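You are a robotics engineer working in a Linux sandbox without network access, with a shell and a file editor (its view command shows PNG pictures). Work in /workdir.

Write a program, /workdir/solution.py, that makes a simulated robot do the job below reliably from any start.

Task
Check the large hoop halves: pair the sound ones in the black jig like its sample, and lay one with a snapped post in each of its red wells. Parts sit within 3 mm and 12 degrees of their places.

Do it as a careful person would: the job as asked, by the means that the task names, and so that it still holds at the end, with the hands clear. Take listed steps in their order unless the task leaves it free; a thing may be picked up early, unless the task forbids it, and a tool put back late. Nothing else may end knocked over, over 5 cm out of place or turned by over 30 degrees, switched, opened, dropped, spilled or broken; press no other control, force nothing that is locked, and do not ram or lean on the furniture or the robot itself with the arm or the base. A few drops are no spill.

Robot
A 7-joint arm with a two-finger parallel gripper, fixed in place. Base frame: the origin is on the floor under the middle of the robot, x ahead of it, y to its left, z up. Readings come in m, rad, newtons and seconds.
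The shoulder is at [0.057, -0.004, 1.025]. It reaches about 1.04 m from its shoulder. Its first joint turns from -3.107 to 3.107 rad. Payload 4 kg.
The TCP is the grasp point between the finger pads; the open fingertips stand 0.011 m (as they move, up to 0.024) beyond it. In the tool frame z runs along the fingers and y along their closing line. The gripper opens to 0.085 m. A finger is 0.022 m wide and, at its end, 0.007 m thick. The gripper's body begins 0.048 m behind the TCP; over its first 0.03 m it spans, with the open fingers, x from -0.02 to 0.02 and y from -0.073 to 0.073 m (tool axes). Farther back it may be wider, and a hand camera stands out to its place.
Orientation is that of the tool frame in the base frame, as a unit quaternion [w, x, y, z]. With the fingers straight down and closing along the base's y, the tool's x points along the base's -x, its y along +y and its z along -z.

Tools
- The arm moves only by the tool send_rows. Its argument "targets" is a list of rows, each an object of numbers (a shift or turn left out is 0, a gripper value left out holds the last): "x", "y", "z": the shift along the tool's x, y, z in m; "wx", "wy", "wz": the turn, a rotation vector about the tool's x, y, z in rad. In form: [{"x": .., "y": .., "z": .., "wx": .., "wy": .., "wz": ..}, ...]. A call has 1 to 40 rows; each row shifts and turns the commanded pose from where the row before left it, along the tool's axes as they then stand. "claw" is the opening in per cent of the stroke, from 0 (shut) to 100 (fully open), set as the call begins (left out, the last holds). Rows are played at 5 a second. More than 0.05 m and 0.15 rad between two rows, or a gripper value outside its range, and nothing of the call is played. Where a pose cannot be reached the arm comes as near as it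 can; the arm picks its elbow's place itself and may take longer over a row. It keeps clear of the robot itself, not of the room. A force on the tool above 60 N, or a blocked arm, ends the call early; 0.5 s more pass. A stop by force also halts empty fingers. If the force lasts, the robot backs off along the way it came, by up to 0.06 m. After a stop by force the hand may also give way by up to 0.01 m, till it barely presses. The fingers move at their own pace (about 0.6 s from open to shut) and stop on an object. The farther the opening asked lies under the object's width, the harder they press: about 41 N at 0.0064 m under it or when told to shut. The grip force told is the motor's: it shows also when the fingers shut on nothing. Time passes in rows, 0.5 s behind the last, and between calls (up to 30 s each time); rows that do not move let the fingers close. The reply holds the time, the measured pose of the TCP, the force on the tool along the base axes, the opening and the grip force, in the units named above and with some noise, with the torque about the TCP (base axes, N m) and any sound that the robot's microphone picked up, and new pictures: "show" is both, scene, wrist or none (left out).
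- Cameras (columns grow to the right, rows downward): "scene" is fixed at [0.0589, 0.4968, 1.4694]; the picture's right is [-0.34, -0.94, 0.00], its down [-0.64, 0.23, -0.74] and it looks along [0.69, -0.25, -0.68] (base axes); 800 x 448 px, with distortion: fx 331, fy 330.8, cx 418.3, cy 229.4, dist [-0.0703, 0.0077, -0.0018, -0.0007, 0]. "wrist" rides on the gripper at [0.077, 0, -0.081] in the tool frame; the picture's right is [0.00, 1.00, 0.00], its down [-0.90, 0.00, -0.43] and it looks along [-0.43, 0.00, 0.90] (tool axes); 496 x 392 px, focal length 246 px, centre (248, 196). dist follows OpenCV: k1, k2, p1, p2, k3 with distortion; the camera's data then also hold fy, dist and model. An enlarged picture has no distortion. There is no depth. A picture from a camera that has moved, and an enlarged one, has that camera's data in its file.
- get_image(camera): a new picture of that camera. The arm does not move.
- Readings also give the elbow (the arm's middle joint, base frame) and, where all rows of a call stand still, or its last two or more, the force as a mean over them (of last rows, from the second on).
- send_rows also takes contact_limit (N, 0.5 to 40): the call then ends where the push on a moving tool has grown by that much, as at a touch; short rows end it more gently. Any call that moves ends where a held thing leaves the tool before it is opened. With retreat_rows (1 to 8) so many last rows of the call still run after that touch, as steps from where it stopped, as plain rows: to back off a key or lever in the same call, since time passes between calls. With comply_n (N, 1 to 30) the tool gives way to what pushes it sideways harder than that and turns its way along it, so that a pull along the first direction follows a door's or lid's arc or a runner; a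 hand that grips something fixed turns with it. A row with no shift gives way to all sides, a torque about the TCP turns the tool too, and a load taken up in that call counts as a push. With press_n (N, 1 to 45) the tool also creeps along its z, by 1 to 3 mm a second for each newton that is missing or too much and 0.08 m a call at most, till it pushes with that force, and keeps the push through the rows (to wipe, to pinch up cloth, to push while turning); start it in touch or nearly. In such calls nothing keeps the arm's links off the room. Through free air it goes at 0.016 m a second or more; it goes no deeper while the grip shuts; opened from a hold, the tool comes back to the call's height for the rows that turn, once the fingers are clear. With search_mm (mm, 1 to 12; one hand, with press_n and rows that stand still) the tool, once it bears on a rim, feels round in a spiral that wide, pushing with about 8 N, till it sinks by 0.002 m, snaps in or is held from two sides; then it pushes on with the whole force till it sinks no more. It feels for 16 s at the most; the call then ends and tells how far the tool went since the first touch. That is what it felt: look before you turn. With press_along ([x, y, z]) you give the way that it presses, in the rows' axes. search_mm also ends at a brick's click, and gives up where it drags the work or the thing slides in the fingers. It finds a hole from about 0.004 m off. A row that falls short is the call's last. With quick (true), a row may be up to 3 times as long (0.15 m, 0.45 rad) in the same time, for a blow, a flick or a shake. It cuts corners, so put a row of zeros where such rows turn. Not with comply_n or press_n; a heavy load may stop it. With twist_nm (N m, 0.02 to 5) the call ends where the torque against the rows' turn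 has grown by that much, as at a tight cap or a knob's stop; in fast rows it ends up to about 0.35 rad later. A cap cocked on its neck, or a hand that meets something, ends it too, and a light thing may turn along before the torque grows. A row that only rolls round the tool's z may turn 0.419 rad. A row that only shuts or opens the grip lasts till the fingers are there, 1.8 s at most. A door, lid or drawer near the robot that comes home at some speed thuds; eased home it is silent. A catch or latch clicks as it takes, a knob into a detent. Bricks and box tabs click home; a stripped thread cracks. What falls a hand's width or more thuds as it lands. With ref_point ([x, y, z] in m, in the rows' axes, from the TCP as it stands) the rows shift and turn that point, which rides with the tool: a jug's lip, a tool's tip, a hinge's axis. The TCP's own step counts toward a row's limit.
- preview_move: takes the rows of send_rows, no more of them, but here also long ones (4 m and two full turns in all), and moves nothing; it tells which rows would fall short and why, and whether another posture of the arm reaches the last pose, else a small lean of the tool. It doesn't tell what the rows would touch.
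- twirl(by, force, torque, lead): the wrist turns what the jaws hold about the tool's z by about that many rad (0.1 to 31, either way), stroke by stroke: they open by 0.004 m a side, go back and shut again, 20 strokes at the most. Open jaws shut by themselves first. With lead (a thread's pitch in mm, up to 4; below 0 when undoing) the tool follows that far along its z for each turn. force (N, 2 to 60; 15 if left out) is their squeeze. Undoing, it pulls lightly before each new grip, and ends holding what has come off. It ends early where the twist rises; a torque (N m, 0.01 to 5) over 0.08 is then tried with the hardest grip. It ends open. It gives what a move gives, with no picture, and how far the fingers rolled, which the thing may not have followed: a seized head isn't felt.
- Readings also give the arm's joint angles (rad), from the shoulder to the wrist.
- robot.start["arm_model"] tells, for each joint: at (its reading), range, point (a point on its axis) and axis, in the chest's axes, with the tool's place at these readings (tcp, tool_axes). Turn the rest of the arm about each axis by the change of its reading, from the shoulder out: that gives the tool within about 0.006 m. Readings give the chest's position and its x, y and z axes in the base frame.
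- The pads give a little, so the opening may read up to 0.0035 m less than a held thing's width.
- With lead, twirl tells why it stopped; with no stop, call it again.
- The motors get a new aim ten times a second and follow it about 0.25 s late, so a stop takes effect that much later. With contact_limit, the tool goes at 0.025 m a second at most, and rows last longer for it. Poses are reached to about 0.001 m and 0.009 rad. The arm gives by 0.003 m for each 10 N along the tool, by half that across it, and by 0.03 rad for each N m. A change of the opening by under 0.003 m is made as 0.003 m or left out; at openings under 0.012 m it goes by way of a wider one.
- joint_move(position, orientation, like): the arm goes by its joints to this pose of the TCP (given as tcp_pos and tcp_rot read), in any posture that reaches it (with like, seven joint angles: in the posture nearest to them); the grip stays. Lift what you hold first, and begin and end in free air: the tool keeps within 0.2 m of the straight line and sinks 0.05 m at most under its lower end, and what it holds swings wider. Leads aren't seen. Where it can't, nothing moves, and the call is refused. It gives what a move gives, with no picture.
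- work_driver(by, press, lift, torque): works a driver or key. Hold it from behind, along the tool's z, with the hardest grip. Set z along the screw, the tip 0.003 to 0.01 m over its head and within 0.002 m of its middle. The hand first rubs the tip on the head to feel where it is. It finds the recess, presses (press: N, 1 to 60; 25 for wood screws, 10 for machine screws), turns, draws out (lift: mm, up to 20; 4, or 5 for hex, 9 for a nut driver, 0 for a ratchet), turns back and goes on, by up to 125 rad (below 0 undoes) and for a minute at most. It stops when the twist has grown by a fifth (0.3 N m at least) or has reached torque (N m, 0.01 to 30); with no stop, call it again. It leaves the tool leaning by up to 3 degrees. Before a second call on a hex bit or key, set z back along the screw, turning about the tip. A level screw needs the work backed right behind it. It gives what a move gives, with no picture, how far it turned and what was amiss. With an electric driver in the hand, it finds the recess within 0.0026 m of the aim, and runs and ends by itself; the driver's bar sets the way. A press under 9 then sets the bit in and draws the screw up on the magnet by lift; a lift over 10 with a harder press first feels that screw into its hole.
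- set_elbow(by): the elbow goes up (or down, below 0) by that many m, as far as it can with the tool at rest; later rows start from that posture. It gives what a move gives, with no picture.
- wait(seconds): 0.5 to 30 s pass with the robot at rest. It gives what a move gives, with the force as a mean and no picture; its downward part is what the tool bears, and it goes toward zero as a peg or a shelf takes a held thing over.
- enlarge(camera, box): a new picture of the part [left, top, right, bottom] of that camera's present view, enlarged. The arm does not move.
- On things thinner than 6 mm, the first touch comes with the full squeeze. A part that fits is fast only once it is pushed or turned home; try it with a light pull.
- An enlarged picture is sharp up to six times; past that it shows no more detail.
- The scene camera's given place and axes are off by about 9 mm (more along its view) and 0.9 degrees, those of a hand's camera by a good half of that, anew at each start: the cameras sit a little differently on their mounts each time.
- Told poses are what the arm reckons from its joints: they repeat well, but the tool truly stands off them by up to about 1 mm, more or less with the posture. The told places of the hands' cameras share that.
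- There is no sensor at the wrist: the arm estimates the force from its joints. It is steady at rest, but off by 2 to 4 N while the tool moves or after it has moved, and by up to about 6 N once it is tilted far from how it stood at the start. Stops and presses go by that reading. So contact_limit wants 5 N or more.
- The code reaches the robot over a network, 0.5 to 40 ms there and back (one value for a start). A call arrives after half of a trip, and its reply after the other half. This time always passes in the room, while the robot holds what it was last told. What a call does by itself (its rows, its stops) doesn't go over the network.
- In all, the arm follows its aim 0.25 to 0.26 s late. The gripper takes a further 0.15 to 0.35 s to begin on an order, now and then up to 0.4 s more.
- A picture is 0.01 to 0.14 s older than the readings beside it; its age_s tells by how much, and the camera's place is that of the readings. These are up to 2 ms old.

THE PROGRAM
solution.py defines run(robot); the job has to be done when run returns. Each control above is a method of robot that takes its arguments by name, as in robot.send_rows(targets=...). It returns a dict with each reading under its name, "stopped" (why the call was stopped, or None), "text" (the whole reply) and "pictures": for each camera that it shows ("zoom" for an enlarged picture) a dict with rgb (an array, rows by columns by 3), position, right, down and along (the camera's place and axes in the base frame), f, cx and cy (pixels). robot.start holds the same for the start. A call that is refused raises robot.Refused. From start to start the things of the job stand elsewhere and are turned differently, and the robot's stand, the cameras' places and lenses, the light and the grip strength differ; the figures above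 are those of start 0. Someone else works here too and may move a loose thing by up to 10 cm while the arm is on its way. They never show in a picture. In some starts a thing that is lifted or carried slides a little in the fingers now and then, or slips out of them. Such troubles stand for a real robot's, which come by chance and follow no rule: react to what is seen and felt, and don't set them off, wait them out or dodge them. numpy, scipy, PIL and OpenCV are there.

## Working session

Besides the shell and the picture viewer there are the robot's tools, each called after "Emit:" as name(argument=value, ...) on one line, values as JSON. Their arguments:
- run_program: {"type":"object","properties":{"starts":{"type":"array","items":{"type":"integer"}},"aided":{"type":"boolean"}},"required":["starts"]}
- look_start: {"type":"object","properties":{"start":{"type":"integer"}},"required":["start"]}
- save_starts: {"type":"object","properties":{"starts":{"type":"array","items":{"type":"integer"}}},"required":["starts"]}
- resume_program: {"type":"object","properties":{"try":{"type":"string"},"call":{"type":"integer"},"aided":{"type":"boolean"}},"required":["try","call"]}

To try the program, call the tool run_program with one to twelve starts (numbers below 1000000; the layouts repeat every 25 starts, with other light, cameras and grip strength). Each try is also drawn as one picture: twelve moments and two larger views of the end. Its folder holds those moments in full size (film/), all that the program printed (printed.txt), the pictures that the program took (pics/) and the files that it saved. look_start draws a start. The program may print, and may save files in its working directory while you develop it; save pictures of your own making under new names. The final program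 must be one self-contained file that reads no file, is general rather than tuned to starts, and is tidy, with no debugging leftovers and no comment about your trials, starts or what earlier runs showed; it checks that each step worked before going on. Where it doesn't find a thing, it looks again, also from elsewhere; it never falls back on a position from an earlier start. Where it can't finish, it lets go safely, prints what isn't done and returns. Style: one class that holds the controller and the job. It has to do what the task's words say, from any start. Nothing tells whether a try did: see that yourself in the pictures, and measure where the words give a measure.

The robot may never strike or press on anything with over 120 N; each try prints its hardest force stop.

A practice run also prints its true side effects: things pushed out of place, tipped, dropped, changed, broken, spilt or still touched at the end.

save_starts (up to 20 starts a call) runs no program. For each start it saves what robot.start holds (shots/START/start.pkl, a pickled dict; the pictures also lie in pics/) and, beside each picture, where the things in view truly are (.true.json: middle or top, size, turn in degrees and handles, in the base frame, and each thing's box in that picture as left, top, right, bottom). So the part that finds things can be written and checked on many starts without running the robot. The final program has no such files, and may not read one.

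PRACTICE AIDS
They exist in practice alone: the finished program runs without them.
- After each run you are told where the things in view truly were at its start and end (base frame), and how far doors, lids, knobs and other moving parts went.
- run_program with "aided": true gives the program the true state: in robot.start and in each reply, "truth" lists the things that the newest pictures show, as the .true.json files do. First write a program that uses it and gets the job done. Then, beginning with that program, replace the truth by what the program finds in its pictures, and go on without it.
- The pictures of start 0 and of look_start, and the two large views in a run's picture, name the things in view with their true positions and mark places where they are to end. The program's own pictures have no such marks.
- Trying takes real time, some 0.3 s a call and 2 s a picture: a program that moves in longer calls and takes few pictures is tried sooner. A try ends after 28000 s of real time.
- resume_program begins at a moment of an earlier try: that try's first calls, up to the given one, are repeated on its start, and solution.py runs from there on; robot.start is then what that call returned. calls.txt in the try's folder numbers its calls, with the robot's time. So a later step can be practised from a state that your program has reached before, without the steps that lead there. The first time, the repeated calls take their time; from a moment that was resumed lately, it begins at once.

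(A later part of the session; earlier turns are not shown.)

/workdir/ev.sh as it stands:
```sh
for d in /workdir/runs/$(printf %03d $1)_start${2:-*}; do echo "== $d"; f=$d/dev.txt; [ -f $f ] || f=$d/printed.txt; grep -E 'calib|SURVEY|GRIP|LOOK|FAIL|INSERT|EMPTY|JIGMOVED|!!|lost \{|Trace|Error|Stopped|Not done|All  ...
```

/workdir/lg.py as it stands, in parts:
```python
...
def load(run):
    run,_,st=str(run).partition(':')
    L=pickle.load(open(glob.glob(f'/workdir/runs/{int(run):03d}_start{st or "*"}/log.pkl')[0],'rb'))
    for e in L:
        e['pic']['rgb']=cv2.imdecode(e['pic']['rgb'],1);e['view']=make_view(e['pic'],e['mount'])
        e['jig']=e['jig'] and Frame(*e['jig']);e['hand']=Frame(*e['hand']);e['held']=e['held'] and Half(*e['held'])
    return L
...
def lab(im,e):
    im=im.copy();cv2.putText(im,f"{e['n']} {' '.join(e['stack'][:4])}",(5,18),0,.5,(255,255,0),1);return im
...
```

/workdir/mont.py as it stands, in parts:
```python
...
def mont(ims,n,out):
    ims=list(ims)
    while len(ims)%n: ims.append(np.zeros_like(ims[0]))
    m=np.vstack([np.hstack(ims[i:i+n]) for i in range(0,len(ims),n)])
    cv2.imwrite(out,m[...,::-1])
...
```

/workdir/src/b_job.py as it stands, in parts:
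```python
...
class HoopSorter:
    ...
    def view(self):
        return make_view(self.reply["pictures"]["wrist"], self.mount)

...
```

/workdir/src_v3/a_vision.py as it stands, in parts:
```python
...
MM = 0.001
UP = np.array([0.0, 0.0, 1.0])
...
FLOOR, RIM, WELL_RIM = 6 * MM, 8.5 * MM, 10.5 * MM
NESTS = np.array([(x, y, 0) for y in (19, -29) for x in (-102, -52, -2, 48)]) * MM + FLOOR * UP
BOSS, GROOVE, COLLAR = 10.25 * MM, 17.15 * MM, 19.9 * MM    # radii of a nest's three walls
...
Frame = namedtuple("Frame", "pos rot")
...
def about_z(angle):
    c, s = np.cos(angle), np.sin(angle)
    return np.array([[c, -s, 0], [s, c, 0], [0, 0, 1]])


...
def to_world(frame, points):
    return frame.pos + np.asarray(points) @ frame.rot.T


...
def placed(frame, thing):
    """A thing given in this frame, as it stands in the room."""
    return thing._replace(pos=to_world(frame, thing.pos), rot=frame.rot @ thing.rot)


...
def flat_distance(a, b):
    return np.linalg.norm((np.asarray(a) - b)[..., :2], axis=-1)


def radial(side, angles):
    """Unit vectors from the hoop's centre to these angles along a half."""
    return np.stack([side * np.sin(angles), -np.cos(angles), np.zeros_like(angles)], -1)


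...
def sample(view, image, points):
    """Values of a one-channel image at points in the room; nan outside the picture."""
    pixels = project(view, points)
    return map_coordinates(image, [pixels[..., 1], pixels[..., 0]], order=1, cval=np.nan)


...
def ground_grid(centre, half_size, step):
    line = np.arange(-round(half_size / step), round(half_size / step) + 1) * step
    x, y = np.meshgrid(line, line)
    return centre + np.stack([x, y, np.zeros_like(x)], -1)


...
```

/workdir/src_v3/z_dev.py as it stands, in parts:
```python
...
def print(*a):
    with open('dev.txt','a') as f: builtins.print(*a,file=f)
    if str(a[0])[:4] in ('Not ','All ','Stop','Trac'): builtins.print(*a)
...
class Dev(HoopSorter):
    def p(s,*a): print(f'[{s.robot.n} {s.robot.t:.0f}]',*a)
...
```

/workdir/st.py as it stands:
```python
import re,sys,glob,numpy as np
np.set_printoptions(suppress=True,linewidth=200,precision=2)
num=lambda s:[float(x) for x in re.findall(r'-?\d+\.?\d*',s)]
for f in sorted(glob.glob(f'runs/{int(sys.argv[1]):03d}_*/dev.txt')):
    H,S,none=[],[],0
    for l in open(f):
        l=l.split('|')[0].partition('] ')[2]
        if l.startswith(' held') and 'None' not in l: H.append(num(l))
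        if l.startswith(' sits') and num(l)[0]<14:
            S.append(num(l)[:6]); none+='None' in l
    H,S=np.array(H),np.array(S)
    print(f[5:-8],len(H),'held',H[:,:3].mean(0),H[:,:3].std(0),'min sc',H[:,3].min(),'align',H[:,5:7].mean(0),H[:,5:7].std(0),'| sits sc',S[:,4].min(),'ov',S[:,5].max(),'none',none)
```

```bash
cd /workdir && N=70 W=165 sh ev.sh 24 9008; grep -n -B6 -A8 '!!.*force' runs/024_start12011/dev.txt | cut -c1-300
```

```text
== /workdir/runs/024_start9008
[11 38] calib True [-0.0029  0.0039  0.01    0.0027 -0.0014 -0.0052] [0.7246 0.0502 0.7601] -89.96
[37 64] SURVEY {'catch': 7, 'post': 7, 'broken': 2}  [0.87, 0.9, 0.91, 0.91]
[39 67]  GRIP (1.5, array([ 0.11, -0.  ,  0.  ]), 0.019) r 0.501
[80 135]  INSERT True 2 6 [ 0.07 -0.02  0.49] 0.1 [-0.4, -0.8, 0.7]
[85 141]  GRIP (1.5, array([-0.51, -0.  ,  0.  ]), 0.019) r 0.526
[105 174]  HELDFAIL [-0.73 -0.01] -6.9 0.69 0.0279 align [0.12 0.12] 781.1 | T post h [0.744, 0.057, 0.781] -98.0 0
[136 219] SURVEY {'catch': 6, 'post': 6, 'broken': 2}  [0.87, 0.87, 0.87, 0.9]
[194 320]  INSERT True 2 4 [ 0.    0.   -0.32] -0.0 [-0.8, -0.6, 1.4]
[258 430]  GRIP (2.55, array([0.46, 0.55, 0.  ]), 0.019) r 0.751
[293 488]  HELDFAIL [0.38 0.11] -7.9 0.74 0.0279 align [0.48 0.48] 780.3 | T post h [0.695, 0.057, 0.78] -99.0 1
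[332 546] SURVEY {'post': 2, 'broken': 2, 'catch': 2}  [0.87, 0.89, 0.94, 1.0]
   !! 340 send_rows ['stopped in row 10: the held thing left the tool; the commanded pose is now the measured one'] [0.699, -0.0008, 0.8114] 0.0221 [0.105, 0.998, 0.
[340 561]  RELEASE-EMPTY 0.0221 0.1 [ 0.6991 -0.0009  0.7874]
[379 614] SURVEY {'post': 2, 'broken': 2, 'catch': 2}  [0.69, 0.89, 0.94, 1.0]
[381 616]  GRIP (1.55, array([-1.48,  0.55,  0.  ]), 0.038) r 0.655
[388 628]  RELEASE-EMPTY 0.026 0.1 [ 0.7073 -0.1041  0.7684]
[390 631]  PICKFAIL 0.0367 0.0 z 24.9
[427 683] SURVEY {'post': 2, 'broken': 2, 'catch': 2}  [0.66, 0.87, 0.94, 1.0]
[429 685]  GRIP (1.55, array([-1.65,  0.55,  0.  ]), 0.038) r 0.651
[437 699]  RELEASE-EMPTY 0.026 0.4 [ 0.7021 -0.106   0.7678]
[439 702]  PICKFAIL 0.0372 0.1 z 24.7
[477 756]  LOOK flat broken [640.5 276.5 763.8] yaw -51.9 sc 0.93 -0.14 | T broken [0.642, 0.276, 0.764] -52.0 0
[479 760]  LOOK flat broken [ 808.5 -325.6  763.8] yaw -126.3 sc 0.89 -0.07 | T broken [0.809, -0.327, 0.764] -126.0 0
[481 763]  LOOK flat catch [700.1 -92.1 763.8] yaw 96.8 sc 0.62 0 | T post h [0.702, -0.093, 0.766] -113.0 22
[481 763] SURVEY {'post': 1, 'broken': 2, 'catch': 3}  [0.62, 0.89, 0.93, 0.94]
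[483 766]  GRIP (1.55, array([ 0.94,  0.55, -0.  ]), 0.038) r 0.738
[518 825]  GRIP (1.55, array([ 1.44,  0.55, -0.  ]), 0.038) r 0.65
[523 834]  PICKFAIL 0.0372 0.0 z 28.1
[563 889] SURVEY {'broken': 2, 'catch': 2, 'post': 1}  [0.67, 0.87, 1.0, 1.0]
[565 892]  GRIP (1.55, array([-0.85,  0.55, -0.  ]), 0.038) r 0.799
   !! 573 send_rows ['stopped in row 6: the held thing left the tool; the commanded pose is now the measured one'] [0.6358, -0.2269, 0.8187] 0.0252 [0.084, 0.794, 0.
[573 906]  RELEASE-EMPTY 0.0252 0.0 [ 0.6439 -0.2367  0.7983]
[615 963] SURVEY {'broken': 2, 'catch': 2, 'post': 1}  [0.66, 0.87, 1.0, 1.0]
[624 982]  HELDFAIL [ 0.6  -0.83] -7.7 0.8 0.0309 align [-0.12  0.36] 781.4 | T post h [0.696, 0.057, 0.77] -91.0 0
[670 1048]  LOOK flat broken [640.5 276.5 763.8] yaw -52.3 sc 0.87 -0.13 | T broken [0.642, 0.276, 0.764] -52.0 0
[672 1052]  LOOK flat broken [ 808.8 -325.8  763.8] yaw -126.7 sc 0.89 0.02 | T broken [0.809, -0.327, 0.764] -126.0 0
[674 1054]  LOOK flat catch [700.3 -92.5 763.8] yaw 96.7 sc 0.67 0 | T post h [0.702, -0.093, 0.766] -113.0 22
[674 1054] SURVEY {'broken': 2, 'catch': 3}  [0.67, 0.87, 0.89, 1.0]
[683 1073]  HELDFAIL [ 0.25 -0.93] -11.4 0.86 0.0304 align [-0.24  0.24] 780.4 | T post h [0.696, 0.057, 0.77] -91.0 0
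[727 1135] SURVEY {'broken': 2, 'catch': 2, 'post': 1}  [0.69, 0.87, 1.0, 1.0]
[736 1155]  HELDFAIL [0.37 0.22] 4.5 0.77 0.0313 align [-0.12  0.36] 781.6 | T post h [0.696, 0.057, 0.77] -91.0 0
[780 1219] SURVEY {'broken': 2, 'catch': 2, 'post': 1}  [0.69, 0.87, 1.0, 1.0]
[799 1255]  INSERT True 3 10 [0.47 0.02 0.02] 0.1 [-1.1, 0.3, 0.7]
[804 1261]  GRIP (1.55, array([-1.7 ,  0.55,  0.  ]), 0.038) r 0.65
[852 1334] SURVEY {'broken': 2, 'catch': 1, 'post': 1}  [0.87, 0.87, 1.0, 1.0]
[868 1362]  GRIP (1.8, array([ 0.45,  0.8 , -0.  ]), 0.038) r 0.85
[905 1425]  HELDFAIL [0.16 0.42] -4.8 0.81 0.0283 align None 781.1 | T broken [0.744, -0.056, 0.781] -95.0 0
[947 1486] SURVEY {'broken': 2}  [0.89, 1.0]
[965 1515]  GRIP (2.55, array([-0.29,  0.55, -0.  ]), 0.019) r 0.819
All halves are in place.
45-[121 206]  sits 4 [0.09 0.27] -1.7 sc 0.84 ov -1.06 al [-0.36  0.  ] | T post h [0.694, -0.092, 0.77] -91.0 0
46-[121 206] HANDLE 5 catch [569.6 -99.7 764.2] yaw 122.8 sc 1.00
47-[123 210]  read catch [568.6 -99.3 764.2] yaw 122.9 sc 1.00 | T beaded [0.568, -0.1, 0.764] 122.0 0
48-[128 220]  pick 0.0312 23.4 z 3.6
49-[130 226]  held [ 0.2  -0.05] -0.3 0.77 0.0312 align [-0.6   0.12] 780.2 | T beaded [0.692, -0.104, 0.78] -90.0 1
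50-[134 232]  insert True 1 4 [-0.19 -0.04  0.11] 0.0 [-0.1, -0.5, 0.1]
51:   !! 135 send_rows ['stopped in row 1: the force on the tool passed its limit at 60 N (the readings are from after the stop); the commanded pose is now the measured one'] [0.692, -0.1086, 0.7965] 0.0333 [-0.347, 1.058, -0.431, 1.016, 0.414, 1.131, 1.279]
52-[135 233]  drift [0.54 1.39 1.4 ] 77.0
53-[137 235]  sits 4 [0.27 0.2 ] -1.4 sc 0.76 ov -1.25 al [-0.36  0.  ] | T post h [0.694, -0.092, 0.77] -91.0 0
54-[137 235]  sits 5 [0.09 0.84] -0.1 sc 0.98 ov -0.67 al [-0.36  0.  ] | T beaded [0.694, -0.105, 0.77] -90.0 0
55-[137 235] HANDLE 6 post [602.5 252.3 764.5] yaw 119.3 sc 0.96
56-[139 238]  read post [603.1 252.1 764.2] yaw 119.3 sc 0.89 | T post h [0.601, 0.254, 0.764] 119.0 0
57-[144 248]  pick 0.0285 23.2 z 3.8
58-[146 254]  held [-0.3   0.03] 0.1 0.67 0.0285 align [-0.12  0.  ] 781.6 | T post h [0.645, 0.057, 0.781] -90.0 0
59-[149 259]  insert True 1 3 [0.18 0.47 0.08] -0.1 [0.3, 0.0, 0.9]
```

```bash
cd /workdir && for s in 1000 2001 3002 4003 6005 7006 8007 11010; do N=40 W=150 sh ev.sh 24 $s | grep -v -E 'SURVEY|GRIP|calib True|All halves'; done
```

```text
== /workdir/runs/024_start1000
   !! 43 send_rows ['stopped in row 12: the held thing left the tool; the commanded pose is now the measured one'] [0.6836, 0.0165, 0.8106] 0.0216 [-0
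[43 78]  RELEASE-EMPTY 0.0216 0.0 [0.6836 0.0166 0.7866]
[72 113]  LOOK flat post [668.6  33.  770.9] yaw -164.1 sc 0.87 -0.04 | T post h [0.667, 0.031, 0.772] -163.0 9
[113 169] !! swing [-0.721, 0.272, -0.487, 2.149, 0.124, 0.209, 0.075] [-0.726, 0.271, -0.489, 2.15, 0.122, 0.208, 0.077]
[283 456]  HELDFAIL [0.26 0.03] -7.3 0.7 0.0281 align [-0.    0.12] 780.2 | T post h [0.645, -0.043, 0.78] -98.0 1
== /workdir/runs/024_start2001
[11 38] calib False [-0.0053 -0.011   0.0015 -0.001  -0.0014 -0.0031] [0.675  0.0001 0.7599] -90.0
[12 42] !! swing [-0.295, 0.93, -0.56, 1.187, 0.485, 1.152, 1.326] [-0.457, 0.18, -0.223, 1.62, 0.054, 0.901, -0.031]
[49 101]  LOOK flat broken [586.3 108.4 763.8] yaw -11.3 sc 0.93 -0.04 | T broken [0.587, 0.109, 0.764] -11.0 0
[51 103]  LOOK flat post [531.8 235.9 763.8] yaw 154.0 sc 0.89 -0.1 | T post h [0.529, 0.236, 0.764] 154.0 0
[53 106]  LOOK flat broken [ 569.  -195.8  763.8] yaw 169.0 sc 0.89 -0.04 | T broken [0.568, -0.196, 0.764] 169.0 0
[265 473]  HELDFAIL [0.13 0.58] -6.6 0.51 0.0281 align [0. 0.] 780.9 | T post h [0.649, -0.069, 0.781] -98.0 2
   !! 332 send_rows ['stopped in row 7: the held thing left the tool; the commanded pose is now the measured one'] [0.5988, -0.2415, 0.8004] 0.0 [-0.3
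[332 578]  RELEASE-EMPTY 0.0 21.5 [ 0.61   -0.2473  0.78  ]
== /workdir/runs/024_start3002
[37 66]  LOOK flat broken [509.9  66.7 764. ] yaw -179.9 sc 0.89 -0.23 | T broken [0.509, 0.066, 0.764] -180.0 0
[39 69]  LOOK flat broken [ 626.4 -273.8  764. ] yaw -39.5 sc 0.91 -0.09 | T broken [0.627, -0.274, 0.764] -39.0 0
[41 72]  LOOK flat post [ 836.8 -251.7  764. ] yaw 41.4 sc 0.91 -0.2 | T post h [0.838, -0.249, 0.764] 41.0 0
== /workdir/runs/024_start4003
[101 179]  INSERT False 6 16 [-0.23 -0.36  1.23] -0.8 [-2.2, 2.8, 2.7]
[139 247]  HELDFAIL [ 0.42 -0.25] -5.4 0.73 0.0284 align [-0.24 -0.24] 780.8 | T post h [0.744, -0.043, 0.781] -96.0 1
[369 661]  RELEASE-EMPTY 0.0244 0.1 [ 0.6139 -0.231   0.782 ]
== /workdir/runs/024_start6005
   !! 302 send_rows ['stopped in row 8: the held thing left the tool; the commanded pose is now the measured one'] [0.5033, 0.3735, 0.8005] 0.0 [0.927
[302 531]  RELEASE-EMPTY 0.0 28.1 [0.5142 0.3797 0.78  ]
[368 629]  PICKFAIL 0.0372 0.0 z 24.1
   !! 443 send_rows ['stopped in row 21: the held thing left the tool; the commanded pose is now the measured one'] [0.5954, 0.1941, 0.805] 0.0211 [0.
[443 749]  RELEASE-EMPTY 0.0211 0.0 [0.5954 0.1942 0.781 ]
[489 813]  LOOK flat broken [593.4 189.9 770.2] yaw -120.6 sc 0.89 -0.1 | T broken [0.594, 0.189, 0.771] -120.0 0
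== /workdir/runs/024_start7006
== /workdir/runs/024_start8007
[219 370]  INSERT True 2 5 [-0.05  0.06 -0.69] -0.2 [-0.4, 0.8, 1.7]
== /workdir/runs/024_start11010
[134 236]  HELDFAIL [-1.56  0.33] -0.8 0.75 0.0311 align [-0.12  0.36] 780.7 | T beaded [0.592, 0.094, 0.781] -91.0 0
[180 312]  HELDFAIL [-1.22  0.08] -0.4 0.73 0.0311 align [-0.12  0.36] 779.1 | T beaded [0.592, 0.095, 0.779] -90.0 1
[246 425]  INSERT True 2 7 [-0.   -0.3  -0.16] -0.1 [1.9, 0.7, -1.6]
[274 472]  INSERT True 5 16 [-0.39  0.83  0.89] 1.0 [2.8, 2.0, 0.2]
[439 767]  SITSFAIL 7 [-1.07 -0.  ] -4.9 sc 0.27 ov -0.51 al [ 0.48 -0.  ] | T post h [0.545, 0.257, 0.77] -92.0 0
[474 803] INSPECT lost {7} [0.5748 0.15   0.7604]
[485 826]  LOOK flat catch [542.5 244.2 772.9] yaw -88.0 sc 0.94 0.04 | T post h [0.545, 0.257, 0.77] -92.0 0
```

```bash
cd /workdir && grep -n -B8 -A4 'INSERT False' runs/024_start4003/dev.txt | cut -c1-200; grep -n -B7 -A4 'INSERT True 5' runs/024_start11010/dev.txt | cut -c1-200; grep -E 'sits 7|FAIL 7' runs/024_start11010/dev.txt | cut -c1-100; python3 st.py 24 | tail -30; cat lg.py
```

```text
20-[73 130]  insert True 1 3 [ 0.04  0.43 -0.25] -0.3 [-0.7, 2.2, -0.2]
21-[74 131]  drift [0.  0.  0.2] -105.0
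22-[76 133]  sits 0 [0.6 0.8] -1.3 sc 0.87 ov -0.73 al [-0.12  0.24] | T post h [0.744, 0.007, 0.77] -91.0 0
23-[76 133]  sits 1 [0.23 0.8 ] 0.3 sc 0.91 ov -0.57 al [-0.12  0.24] | T beaded [0.744, -0.004, 0.77] -90.0 0
24-[76 133] HANDLE 2 post [616.8   9.7 764. ] yaw 90.3 sc 1.00
25-[78 137]  read post [617.3  10.2 764. ] yaw 90.8 sc 0.93 | T post h [0.616, 0.012, 0.764] 91.0 0
26-[83 148]  pick 0.0287 16.5 z 3.9
27-[85 154]  held [-0.11 -0.25] 0.1 0.77 0.0287 align [-0.12 -0.12] 780.7 | T post h [0.744, -0.043, 0.781] -90.0 0
28:[101 179]  INSERT False 6 16 [-0.23 -0.36  1.23] -0.8 [-2.2, 2.8, 2.7]
29-[104 187]  drift [0.  0.  0.1] -75.0
30-[105 189] SETBACK
31-[106 192]  jig [-0.09 -0.2   0.  ] 0.0 8
32-[108 196]  sits 0 [0.68 0.74] -1.2 sc 0.8 ov -0.68 al [-0.24 -0.  ] | T post h [0.744, 0.007, 0.77] -91.0 0
98-[246 425]  INSERT True 2 7 [-0.   -0.3  -0.16] -0.1 [1.9, 0.7, -1.6]
99-[247 426]  drift [0. 0. 0.] -77.0
100-[249 428]  sits 6 [ 0.25 -0.4 ] -1.8 sc 0.87 ov -1.05 al [ 0.6 -0. ] | T post h [0.545, 0.257, 0.77] -92.0 0
101-[249 428] HANDLE 7 catch [ 515.2 -170.3  764.1] yaw 61.5 sc 1.00
102-[251 431]  read catch [ 514.9 -170.5  764.1] yaw 61.7 sc 1.00 | T none
103-[256 442]  pick 0.0311 19.7 z 2.9
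104-[258 448]  held [1.03 0.21] 0.9 0.67 0.0311 align [ 0.84 -1.8 ] 781.5 | T post h [0.545, 0.257, 0.77] -92.0 0
105:[274 472]  INSERT True 5 16 [-0.39  0.83  0.89] 1.0 [2.8, 2.0, 0.2]
106-[275 474]  drift [ 0.5 -0.7 -1. ] -104.0
107-[277 475]  sits 6 [ 1.18 -0.3 ] -1.6 sc 0.79 ov -0.39 al [-0.24 -0.36] | T post h [0.545, 0.257, 0.77] -92.0 0
108-[277 475]  sits 7 [-0.83 -0.39] -4.6 sc 0.7 ov -0.75 al [-0.24 -0.36] | T post h [0.545, 0.257, 0.77] -92.0 0
109-[277 475] HANDLE 8 post [453.1 496.9 764.1] yaw 115.6 sc 0.87
[277 475]  sits 7 [-0.83 -0.39] -4.6 sc 0.7 ov -0.75 al [-0.24 -0.36] | T post h [0.545, 0.257, 0.77
[439 767]  SITSFAIL 7 [-1.07 -0.  ] -4.9 sc 0.27 ov -0.51 al [ 0.48 -0.  ] | T post h [0.545, 0.257,
[555 925]  sits 7 [-0.16 -0.58] -0.6 sc 1.0 ov -0.87 al [0.48 0.12] | T post h [0.544, 0.257, 0.77] 
[558 932]  sits 7 [-0.02 -0.61] -0.7 sc 1.0 ov -0.74 al [0.36 0.12] | T post h [0.544, 0.257, 0.77] 
[592 964]  sits 7 [ 0.37 -0.59] -1.1 sc 0.91 ov -0.42 al [0.12 0.24] | T post h [0.544, 0.257, 0.77]
024_start1000 14 held [-0.06 -0.05  0.22] [0.36 0.24 0.56] min sc 0.66 align [-0.09  0.09] [0.28 0.26] | sits sc 0.73 ov -0.42 none 0
024_start10009 14 held [-0.11 -0.3  -0.07] [0.55 0.12 0.43] min sc 0.64 align [0.12 0.15] [0.63 0.31] | sits sc 0.74 ov -0.53 none 0
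024_start11010 15 held [-0.04  0.21 -0.45] [0.61 0.17 0.77] min sc 0.67 align [ 0.08 -0.03] [0.33 0.51] | sits sc 0.7 ov -0.17 none 0
024_start12011 14 held [-0.16  0.05 -0.21] [0.27 0.25 0.68] min sc 0.57 align [-0.37  0.03] [0.21 0.24] | sits sc 0.7 ov -0.47 none 0
024_start2001 14 held [-0.2   0.09  0.1 ] [0.29 0.22 0.67] min sc 0.61 align [-0.14 -0.21] [0.16 0.29] | sits sc 0.76 ov -0.48 none 0
024_start3002 14 held [-0.14 -0.06 -0.31] [0.35 0.14 0.64] min sc 0.67 align [ 0.   -0.21] [0.16 0.15] | sits sc 0.73 ov -0.36 none 0
024_start4003 15 held [-0.12 -0.24  0.08] [0.29 0.18 0.42] min sc 0.7 align [0.02 0.1 ] [0.34 0.22] | sits sc 0.79 ov -0.57 none 0
024_start5004 14 held [ 0.02 -0.14 -0.19] [0.5  0.19 0.53] min sc 0.64 align [-0.17  0.38] [0.24 0.17] | sits sc 0.73 ov -0.38 none 0
024_start6005 14 held [-0.24  0.01 -0.07] [0.6  0.16 1.23] min sc 0.59 align [-0.26 -0.03] [0.27 0.3 ] | sits sc 0.76 ov -0.33 none 0
024_start7006 14 held [-0.24  0.02 -0.16] [0.29 0.18 0.54] min sc 0.64 align [-0.26  0.06] [0.29 0.21] | sits sc 0.74 ov -0.38 none 0
024_start8007 12 held [0.21 0.   0.06] [0.24 0.27 0.59] min sc 0.66 align [-0.26  0.22] [0.34 0.17] | sits sc 0.76 ov 0.36 none 0
024_start9008 14 held [ 0.02 -0.12 -0.21] [0.2  0.3  0.53] min sc 0.66 align [0.2  0.35] [0.38 0.25] | sits sc 0.76 ov -0.2 none 0
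import pickle,sys,glob
import numpy as np,cv2
exec(open('/workdir/src/a_vision.py').read()+open('/workdir/src/b_job.py').read())
from mont import mont
np.set_printoptions(suppress=True,linewidth=200,precision=3)
def load(run):
    run,_,st=str(run).partition(':')
    L=pickle.load(open(glob.glob(f'/workdir/runs/{int(run):03d}_start{st or "*"}/log.pkl')[0],'rb'))
    for e in L:
        e['pic']['rgb']=cv2.imdecode(e['pic']['rgb'],1);e['view']=make_view(e['pic'],e['mount'])
        e['jig']=e['jig'] and Frame(*e['jig']);e['hand']=Frame(*e['hand']);e['held']=e['held'] and Half(*e['held'])
    return L
def overlay(v,h,k=1):
    im=cv2.resize(v.rgb,None,fx=k,fy=k,interpolation=cv2.INTER_CUBIC).copy()
    if h is None: return im
    P,N=outline(SIDE[h.kind]);W=to_world(h,P)
    e,f=bright_edges(v,whiteness(v),W,N@h.rot.T,.0005+1.5*pixel_size(v,h.pos))
    for a,b,ok in zip(project(v,W),project(v,e),f):
        cv2.circle(im,tuple(int(x) for x in np.round((a+.5)*k-.5)),2,(255,0,0) if ok else (255,255,0),-1)
        if ok: cv2.circle(im,tuple(int(x) for x in np.round((b+.5)*k-.5)),1,(0,0,255),-1)
    cv2.putText(im,f'{h.kind} {h.score:.2f}',(5,40),0,.6,(255,255,0),2)
    return im
def lab(im,e):
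    im=im.copy();cv2.putText(im,f"{e['n']} {' '.join(e['stack'][:4])}",(5,18),0,.5,(255,255,0),1);return im
if __name__=='__main__':
    L=load(sys.argv[1]);ims=[]
    for e in L:
        if any(str(e['n'])==a or a in e['stack'] or ('-' in a and int(a.split('-')[0])<=e['n']<=int(a.split('-')[1])) for a in sys.argv[2:]): ims.append(lab(e['view'].rgb,e))
    mont(ims[:16],3 if len(ims)<=9 else 4,'/tmp/m.png')
```

```bash
cd /workdir && grep -h -E ' held|HELDFAIL' runs/024_start8007/dev.txt | cut -c1-150; grep -E 'SURVEY|SETBACK|JIG| jig' runs/024_start8007/dev.txt | cut -c1-100; cat > t23.py <<'E'
from lg import *
def al(view,jig):
    out = radial(1, np.linspace(0, 2 * np.pi, 48, endpoint=False))
    points, normals = [], []
    for nest in to_world(jig, NESTS):
        for radius, facing in ((BOSS, 1), (GROOVE, -1), (COLLAR, 1)):
            foot = nest + radius * out
            shows = facing * ((view.pos - foot) * out).sum(1) > 0.02
            points += [foot + (RIM - FLOOR) * UP, foot[shows]]
            normals += [facing * out, -facing * out[shows]]
    points, normals = np.vstack(points), np.vstack(normals)
    grey = cv2.GaussianBlur(view.rgb.astype(np.float32).max(2), (0, 0), 1.0)
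    grey = np.log(np.minimum(grey, np.percentile(grey, 60)) + 8)
    seen = np.isfinite(sample(view, grey, points))
    shifts = ground_grid(np.zeros(3), 1.8 * MM, 0.12 * MM).reshape(-1, 1, 3)
    lit, dark = (sample(view, grey, shifts + (points + side * 0.2 * MM * normals)[seen]) for side in (-1, 1))
    return np.nansum(np.tanh(4 * (lit - dark)), 1).reshape(31,31),points[seen]
if __name__=='__main__':
  ims=[]
  for r in ('24:11010','24:4003','24:8007'):
    for e in load(r):
        if e['stack'][:1]==['put']:
            S,P=al(e['view'],e['jig'])
            if (r,e['n']) in (('24:11010',258),('24:4003',85)) or (S.max()<25 and e['held'].kind!='broken'):
                im=np.clip(e['view'].rgb*2.0,0,255).astype(np.uint8)
                im[-93:,:93]=cv2.resize((np.clip(S/S.max(),0,1)*255).astype(np.uint8),(93,93))[...,None]
                ims.append(lab(im,e)); print(r,e['n'],S.max(),S[12:19,12:19].max())
  mont(ims,3,'/tmp/m.png')
E
python3 t23.py
```

```text
[71 125]  held [-0.06 -0.08] -0.5 0.77 0.0284 align [-0.85  0.34] 780.8 | T post h [0.344, 0.566, 0.781] -46.0 0
[99 171]  held [0.5  0.14] 0.3 0.72 0.0313 align [-0.59  0.42] 780.7 | T beaded [0.352, 0.555, 0.781] -45.0 0
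[114 198]  held [ 0.03 -0.31] -0.3 0.71 0.0284 align [-0.68  0.17] 780.3 | T post h [0.379, 0.531, 0.78] -46.0 0
[128 223]  held [ 0.01 -0.09] 1.3 0.73 0.0313 align [-0.51  0.34] 781.4 | T beaded [0.386, 0.522, 0.782] -44.0 0
[142 246]  held [0.36 0.41] -0.5 0.74 0.0284 align [-0.08  0.25] 781.0 | T post h [0.415, 0.494, 0.781] -46.0 0
[200 340]  held [ 0.06 -0.02] 0.0 0.69 0.0313 align None 779.5 | T beaded [0.422, 0.487, 0.78] -44.0 0
[214 362]  held [0.33 0.15] -0.3 0.74 0.0284 align [0.34 0.17] 779.7 | T post h [0.275, 0.566, 0.78] -46.0 0
[276 464]  held [0.29 0.46] 0.1 0.69 0.0313 align None 780.0 | T beaded [0.282, 0.558, 0.78] -45.0 0
[291 491]  held [0.43 0.38] -0.7 0.74 0.0284 align [ 0.25 -0.08] 780.2 | T post h [0.31, 0.532, 0.78] -47.0 0
[307 518]  held [0.11 0.33] 0.0 0.72 0.0313 align [-0.17  0.17] 781.9 | T beaded [0.317, 0.522, 0.782] -45.0 0
[325 549]  held [ 0.3  -0.47] -0.1 0.74 0.0284 align [-0.17 -0.  ] 780.8 | T post h [0.345, 0.497, 0.781] -46.0 0
[339 573]  held [-0.2  -0.15] 0.2 0.7 0.0313 align [-0.25  0.42] 780.6 | T beaded [0.353, 0.488, 0.781] -45.0 0
[369 625]  held [ 0.1  -0.18] 1.1 0.66 0.0284 align [-0.34 -0.  ] 779.3 | T post h [0.38, 0.462, 0.78] -45.0 1
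[435 731]  held [ 0.6  -0.12] 0.2 0.73 0.0313 align [-0.08  0.42] 782.2 | T beaded [0.387, 0.452, 0.782] -45.0 0
[453 763]  held [0.09 0.63] 0.4 0.74 0.0284 align None 782.1 | T broken [0.459, 0.452, 0.782] -45.0 0
[474 800]  held [0.27 0.24] 0.2 0.73 0.0284 align None 782.3 | T broken [0.425, 0.417, 0.782] -45.0 0
[36 68]  jig [ 0.14 -0.39  0.  ] -0.0 8
[36 68] SURVEY {'post': 7, 'catch': 7, 'broken': 2} open ['p', 'c', 'p', 'c', 'p', 'c', 'p', 'c', 'p
[161 278] SETBACK
[162 282]  jig [-0.34  0.59  0.  ] 0.02 8
[191 323]  jig [ 0.3  -0.26  0.  ] -0.02 8
[191 323] SURVEY {'catch': 5, 'post': 4, 'broken': 2} open ['c', 'p', 'c', 'p', 'c', 'p', 'c', 'p', 
[235 399] SETBACK
[236 403]  jig [-0.12  0.15  0.  ] -0.01 8
[267 447]  jig [0.11 0.03 0.  ] 0.0 8
[267 447] SURVEY {'catch': 4, 'post': 3, 'broken': 2} open ['c', 'p', 'c', 'p', 'c', 'p', 'c', 'b', 
[388 659] SETBACK
[389 662]  jig [-0.33 -0.07  0.  ] -0.02 8
[426 714]  jig [ 0.07 -0.07  0.  ] 0.01 8
[426 714] SURVEY {'catch': 1, 'broken': 2} open ['c', 'b', 'b'] [0.91, 0.94, 1.0]
[480 810]  jig [-0.03 -0.05  0.  ] -0.01 8
24:11010 258 25.925014 17.195929
24:4003 85 55.444485 55.444485
24:8007 157 19.507416 19.474344
24:8007 200 19.587406 6.295325
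24:8007 231 19.845762 15.453478
24:8007 276 19.625257 18.320332
24:8007 369 24.182444 24.182444
24:8007 384 16.369598 15.327361
24:8007 435 23.519033 23.519033
```

View /tmp/m.png

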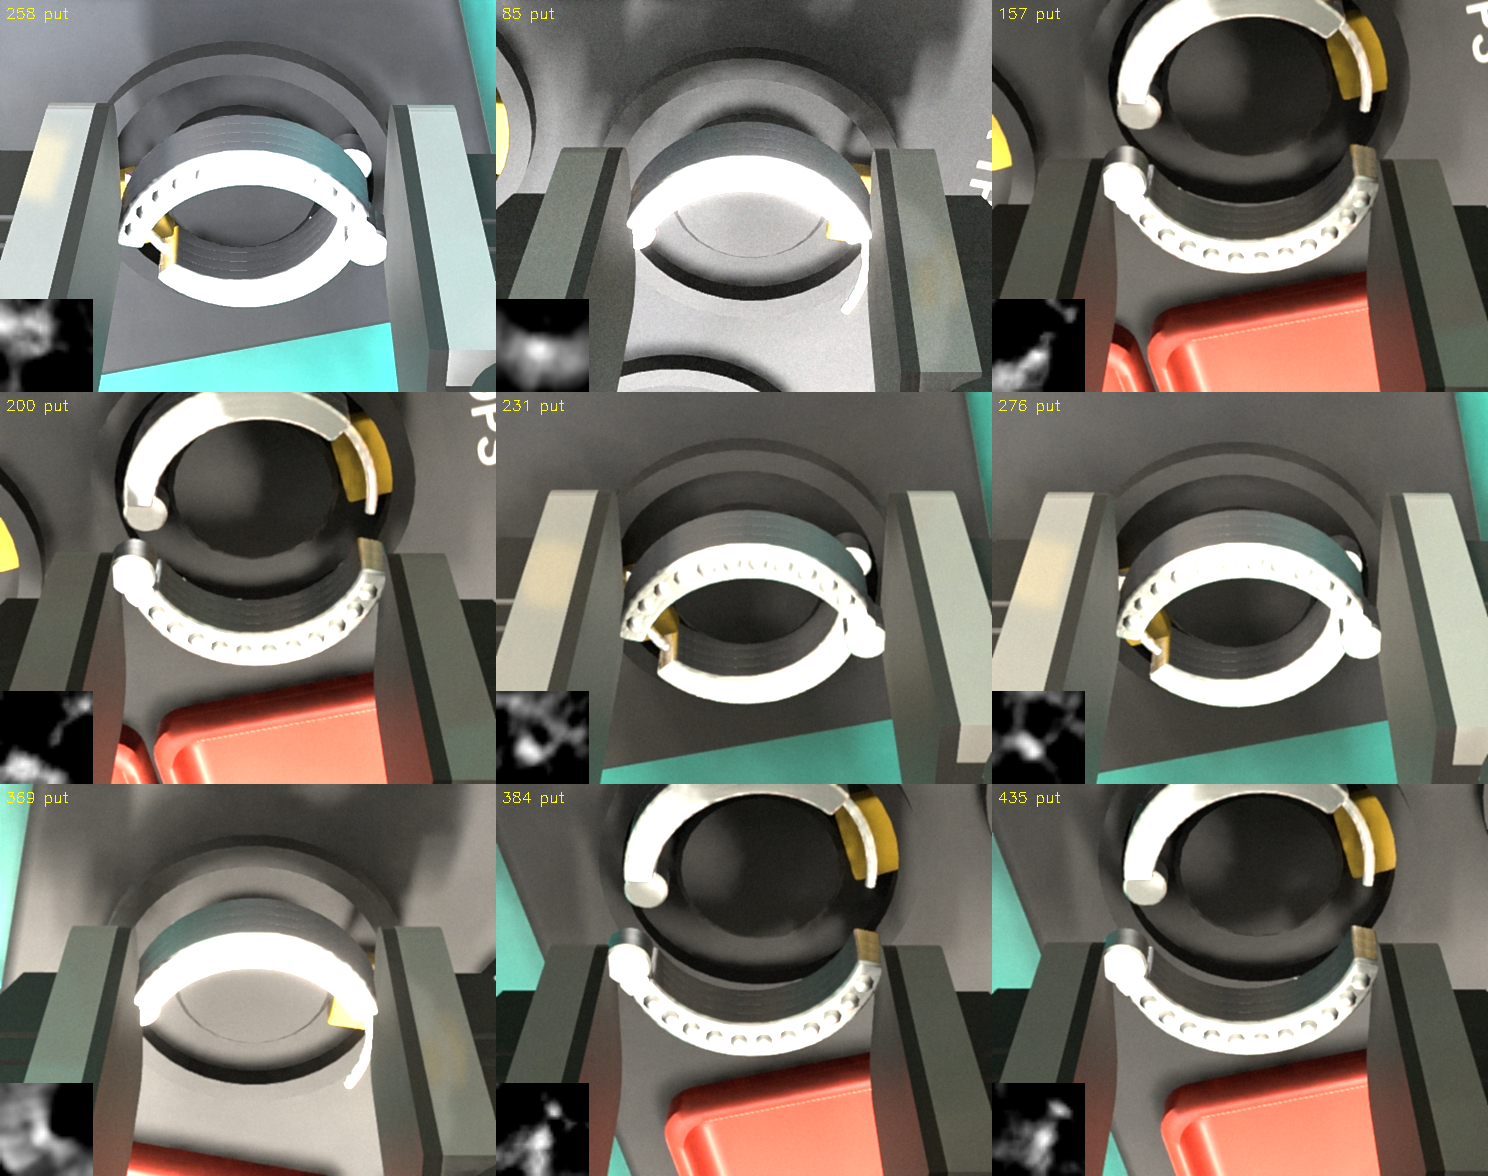

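```bash
cd /workdir && nproc && cat > t24.py <<'E'
from t23 import *
from multiprocessing import Pool
def job(r):
    out=[];rng=np.random.default_rng(0)
    for e in load(r):
        if e['stack'][:1]==['put'] and e['held'].kind!='broken':
            S,_=al(e['view'],e['jig'])
            N=[]
            for k in range(3):
                d=about_z(rng.random()*6.3)[:,0]*rng.uniform(.004,.03)
                N.append(al(e['view'],Frame(e['jig'].pos+d,e['jig'].rot))[0])
            nest=int(flat_distance(to_world(e['jig'],NESTS),placed(e['hand'],e['held']).pos).argmin())
            out.append((r,e['n'],nest,S,N,e['jig'].pos))
    return out
R=[d.split('/')[-2].replace('_start',':') for n in (10,13,20,22,24) for d in glob.glob(f'/workdir/runs/{n:03d}_start*/log.pkl')]
with Pool(4) as p: D=sum(p.map(job,R),[])
pickle.dump(D,open('/tmp/al.pkl','wb'))
sh=ground_grid(np.zeros(3),1.8,.12)[...,:2]; r2=(sh**2).sum(-1)
for k in (0,2,4,6,10):
    best=np.array([(d[3]-k*r2).max() for d in D]); at=np.array([sh.reshape(-1,2)[(d[3]-k*r2).argmax()] for d in D])
    null=np.array([(n-k*r2).max() for d in D for n in d[4]])
    m=np.hypot(*at.T)
    print(k,len(D),'true',np.percentile(best,[0,.5,1,2,5,50]).round(1),'null',np.percentile(null,[50,80,90,95,99]).round(1),'shift>1',(m>1).sum(),'>1.3',(m>1.3).sum(),[(round(float(a),1),round(float(b))) for a,b in zip(m[m>1.2],best[m>1.2])])
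E
python3 t24.py
```

```text
2multiprocessing.pool.RemoteTraceback: 
"""
Traceback (most recent call last):
  File "/workdir/t24.py", line 6, in job
    if e['stack'][:1]==['put'] and e['held'].kind!='broken':
                                   ^^^^^^^^^^^^^^
AttributeError: 'NoneType' object has no attribute 'kind'
"""

The above exception was the direct cause of the following exception:

Traceback (most recent call last):
  File "/workdir/t24.py", line 16, in <module>
    with Pool(4) as p: D=sum(p.map(job,R),[])
                             ~~~~~^^^^^^^
AttributeError: 'NoneType' object has no attribute 'kind'
```

```bash
cd /workdir && sed -i "s/==\['put'\] and e\['held'\].kind/==['put'] and e['held'] and e['held'].kind/; s/Pool(4)/Pool(2)/" t24.py && python3 t24.py
```

```text
0 524 true [16.4 18.1 19.6 22.3 27.8 52.6] null [ 8.9 12.3 15.1 17.5 21.5] shift>1 22 >1.3 9 [(1.3, 44), (1.7, 28), (1.3, 39), (1.4, 20), (1.4, 18), (1.2, 44), (1.2, 64), (1.2, 40), (1.3, 69), (1.6, 75), (1.4, 32), (1.4, 20), (2.0, 26)]
2 524 true [15.2 16.3 17.8 20.8 27.4 52.3] null [ 5.9  9.4 11.8 14.9 19.4] shift>1 19 >1.3 6 [(1.3, 41), (1.7, 22), (1.3, 35), (1.3, 17), (1.2, 41), (1.2, 61), (1.3, 65), (1.6, 70), (1.4, 28), (1.4, 15)]
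4 524 true [11.5 14.9 16.9 19.1 26.3 51.6] null [ 4.8  8.2 10.6 13.6 18.4] shift>1 12 >1.3 4 [(1.3, 37), (1.7, 16), (1.3, 32), (1.3, 14), (1.2, 58), (1.6, 65), (1.4, 24), (1.3, 12)]
6 524 true [ 8.2 12.4 16.3 18.5 26.2 51.2] null [ 4.1  7.4  9.9 12.8 17.8] shift>1 10 >1.3 4 [(1.3, 34), (1.6, 10), (1.3, 29), (1.6, 60), (1.4, 19), (1.3, 8)]
10 524 true [-0.1 10.1 12.2 16.7 24.3 50.6] null [ 3.3  6.7  9.2 11.6 17.2] shift>1 6 >1.3 3 [(1.3, 26), (1.5, 51), (1.4, 11)]
```

```bash
cd /workdir && for n in 010 013 020 022 024; do grep -H -E 'INSERT|SITSFAIL' runs/${n}_start*/dev.txt; done | sed -E 's/runs.//; s/.dev.txt//' | cut -c1-120; cat runs/0{10,13,20,22,24}_start*/dev.txt | grep -c ' insert'
```

```text
010_start4:[140 204]  INSERT True 5 21 [-0.4   0.76  0.7 ] -1.1 [-1.1, -1.6, -1.5]
010_start5:[114 171]  INSERT True 3 8 [0.1  0.22 1.32] 0.7 [1.1, 2.1, 2.5]
010_start6:[306 458]  INSERT True 5 22 [-0.22  0.03  0.19] -0.9 [0.0, -0.9, 1.0]
013_start16:[231 361]  INSERT True 4 12 [-0.18 -0.01 -0.03] -0.2 [1.0, 1.9, 1.5]
013_start17:[247 415]  INSERT True 4 10 [-0.49 -0.12  0.11] -0.1 [-0.8, -1.3, 0.1]
013_start9:[92 131]  INSERT True 2 8 [0.16 0.06 0.31] -0.2 [-0.9, 0.0, -0.3]
013_start9:[330 498]  INSERT True 2 10 [ 0.45  0.38 -0.44] -0.1 [-0.8, 1.8, 1.4]
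020_start27:[721 1191]  INSERT True 3 8 [ 0.39  0.1  -0.23] -0.0 [0.4, 0.4, 0.3]
020_start30:[227 368]  INSERT True 2 16 [ 0.03 -0.14 -0.31] -0.1 [-1.1, 0.0, 1.1]
022_start27:[1076 1687]  INSERT True 4 11 [-0.54 -0.19 -0.39] 0.1 [-0.1, -1.3, -0.5]
022_start27:[1079 1690]  SITSFAIL 10 [-0.22 -0.97] 5.0 sc 0.54 ov -0.26 al [-0.36  0.84] | T post h [0.646, -0.042, 0.77
022_start33:[110 171]  INSERT True 2 10 [ 0.1  -0.09 -0.43] 0.2 [0.4, 0.0, 0.8]
022_start33:[1412 2142]  INSERT True 2 5 [-0.04 -0.73 -0.67] 0.1 [-1.0, -0.7, 0.2]
022_start34:[594 771]  INSERT True 2 5 [-0.07 -0.02  0.32] -0.2 [2.4, 2.3, 1.2]
022_start34:[909 1269]  INSERT True 2 4 [-0.02 -0.46 -0.21] -0.0 [2.5, 0.0, 0.4]
024_start10009:[249 425]  INSERT True 3 10 [0.46 0.16 0.14] -0.2 [0.9, 1.0, 0.6]
024_start11010:[246 425]  INSERT True 2 7 [-0.   -0.3  -0.16] -0.1 [1.9, 0.7, -1.6]
024_start11010:[274 472]  INSERT True 5 16 [-0.39  0.83  0.89] 1.0 [2.8, 2.0, 0.2]
024_start11010:[439 767]  SITSFAIL 7 [-1.07 -0.  ] -4.9 sc 0.27 ov -0.51 al [ 0.48 -0.  ] | T post h [0.545, 0.257, 0.77
024_start4003:[101 179]  INSERT False 6 16 [-0.23 -0.36  1.23] -0.8 [-2.2, 2.8, 2.7]
024_start8007:[219 370]  INSERT True 2 5 [-0.05  0.06 -0.69] -0.2 [-0.4, 0.8, 1.7]
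024_start9008:[80 135]  INSERT True 2 6 [ 0.07 -0.02  0.49] 0.1 [-0.4, -0.8, 0.7]
024_start9008:[194 320]  INSERT True 2 4 [ 0.    0.   -0.32] -0.0 [-0.8, -0.6, 1.4]
024_start9008:[799 1255]  INSERT True 3 10 [0.47 0.02 0.02] 0.1 [-1.1, 0.3, 0.7]
667
```

```bash
cd /workdir && python3 lg.py 24:9008 381-390 429-439 518-523 804-812; grep -E '^\[(38[0-9]|4[23][0-9]|51[89]|52[0-3]|80[3-9]|81[0-9]) ' runs/024_start9008/dev.txt | cut -c1-150
```

```text
[381 616]  read catch [704.2 -90.6 763.8] yaw 109.0 sc 0.70 | T post h [0.706, -0.092, 0.766] -96.0 25
[381 616]  GRIP (1.55, array([-1.48,  0.55,  0.  ]), 0.038) r 0.655
[388 628]  RELEASE-EMPTY 0.026 0.1 [ 0.7073 -0.1041  0.7684]
[389 630]  drift [-0.27 -0.23 -0.18] -78.0
[426 678]  read post [702.5 -90.3 763.8] yaw -110.2 sc 0.66 | T post h [0.703, -0.093, 0.766] -108.0 23
[427 683]  jig [0.02 0.07 0.  ] 0.04 8
[427 683] SURVEY {'post': 2, 'broken': 2, 'catch': 2} open ['p', 'c', 'p', 'c', 'b', 'b'] [0.66, 0.87, 0.94, 1.0]
[427 683] HANDLE 10 post [702.5 -90.3 763.8] yaw -110.2 sc 0.66
[429 685]  read catch [701.2 -92.  763.8] yaw 99.6 sc 0.69 | T post h [0.703, -0.093, 0.766] -108.0 23
[429 685]  GRIP (1.55, array([-1.65,  0.55,  0.  ]), 0.038) r 0.651
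[437 699]  RELEASE-EMPTY 0.026 0.4 [ 0.7021 -0.106   0.7678]
[438 700]  drift [-1.   0.2  0.2] -88.0
[439 702]  PICKFAIL 0.0372 0.1 z 24.7
[439 702] SETBACK
[518 825]  read catch [700.1 -91.9 763.8] yaw 96.6 sc 0.62 | T post h [0.702, -0.093, 0.766] -113.0 22
[518 825]  GRIP (1.55, array([ 1.44,  0.55, -0.  ]), 0.038) r 0.65
[523 834]  PICKFAIL 0.0372 0.0 z 28.1
[523 834] SETBACK
[804 1261]  read catch [700.2 -91.8 763.8] yaw 96.7 sc 0.64 | T post h [0.702, -0.093, 0.766] -113.0 22
[804 1261]  GRIP (1.55, array([-1.7 ,  0.55,  0.  ]), 0.038) r 0.65
[811 1274]  pick 0.0309 25.2 z 7.9
[814 1278]  drift [0.  0.1 0.1] -103.0
[816 1285]  jig [ 0.08 -0.26  0.  ] 0.04 8
[818 1288]  sits 6 [-0.16 -0.18] -1.7 sc 0.84 ov -0.77 al [ 0.12 -0.  ] | T post h [0.695, 0.158, 0.77] -92.0 0
[818 1288]  sits 7 [-0.3 -0.7] 0.0 sc 1.0 ov -0.88 al [ 0.12 -0.  ] | T beaded [0.694, 0.146, 0.77] -90.0 0
```

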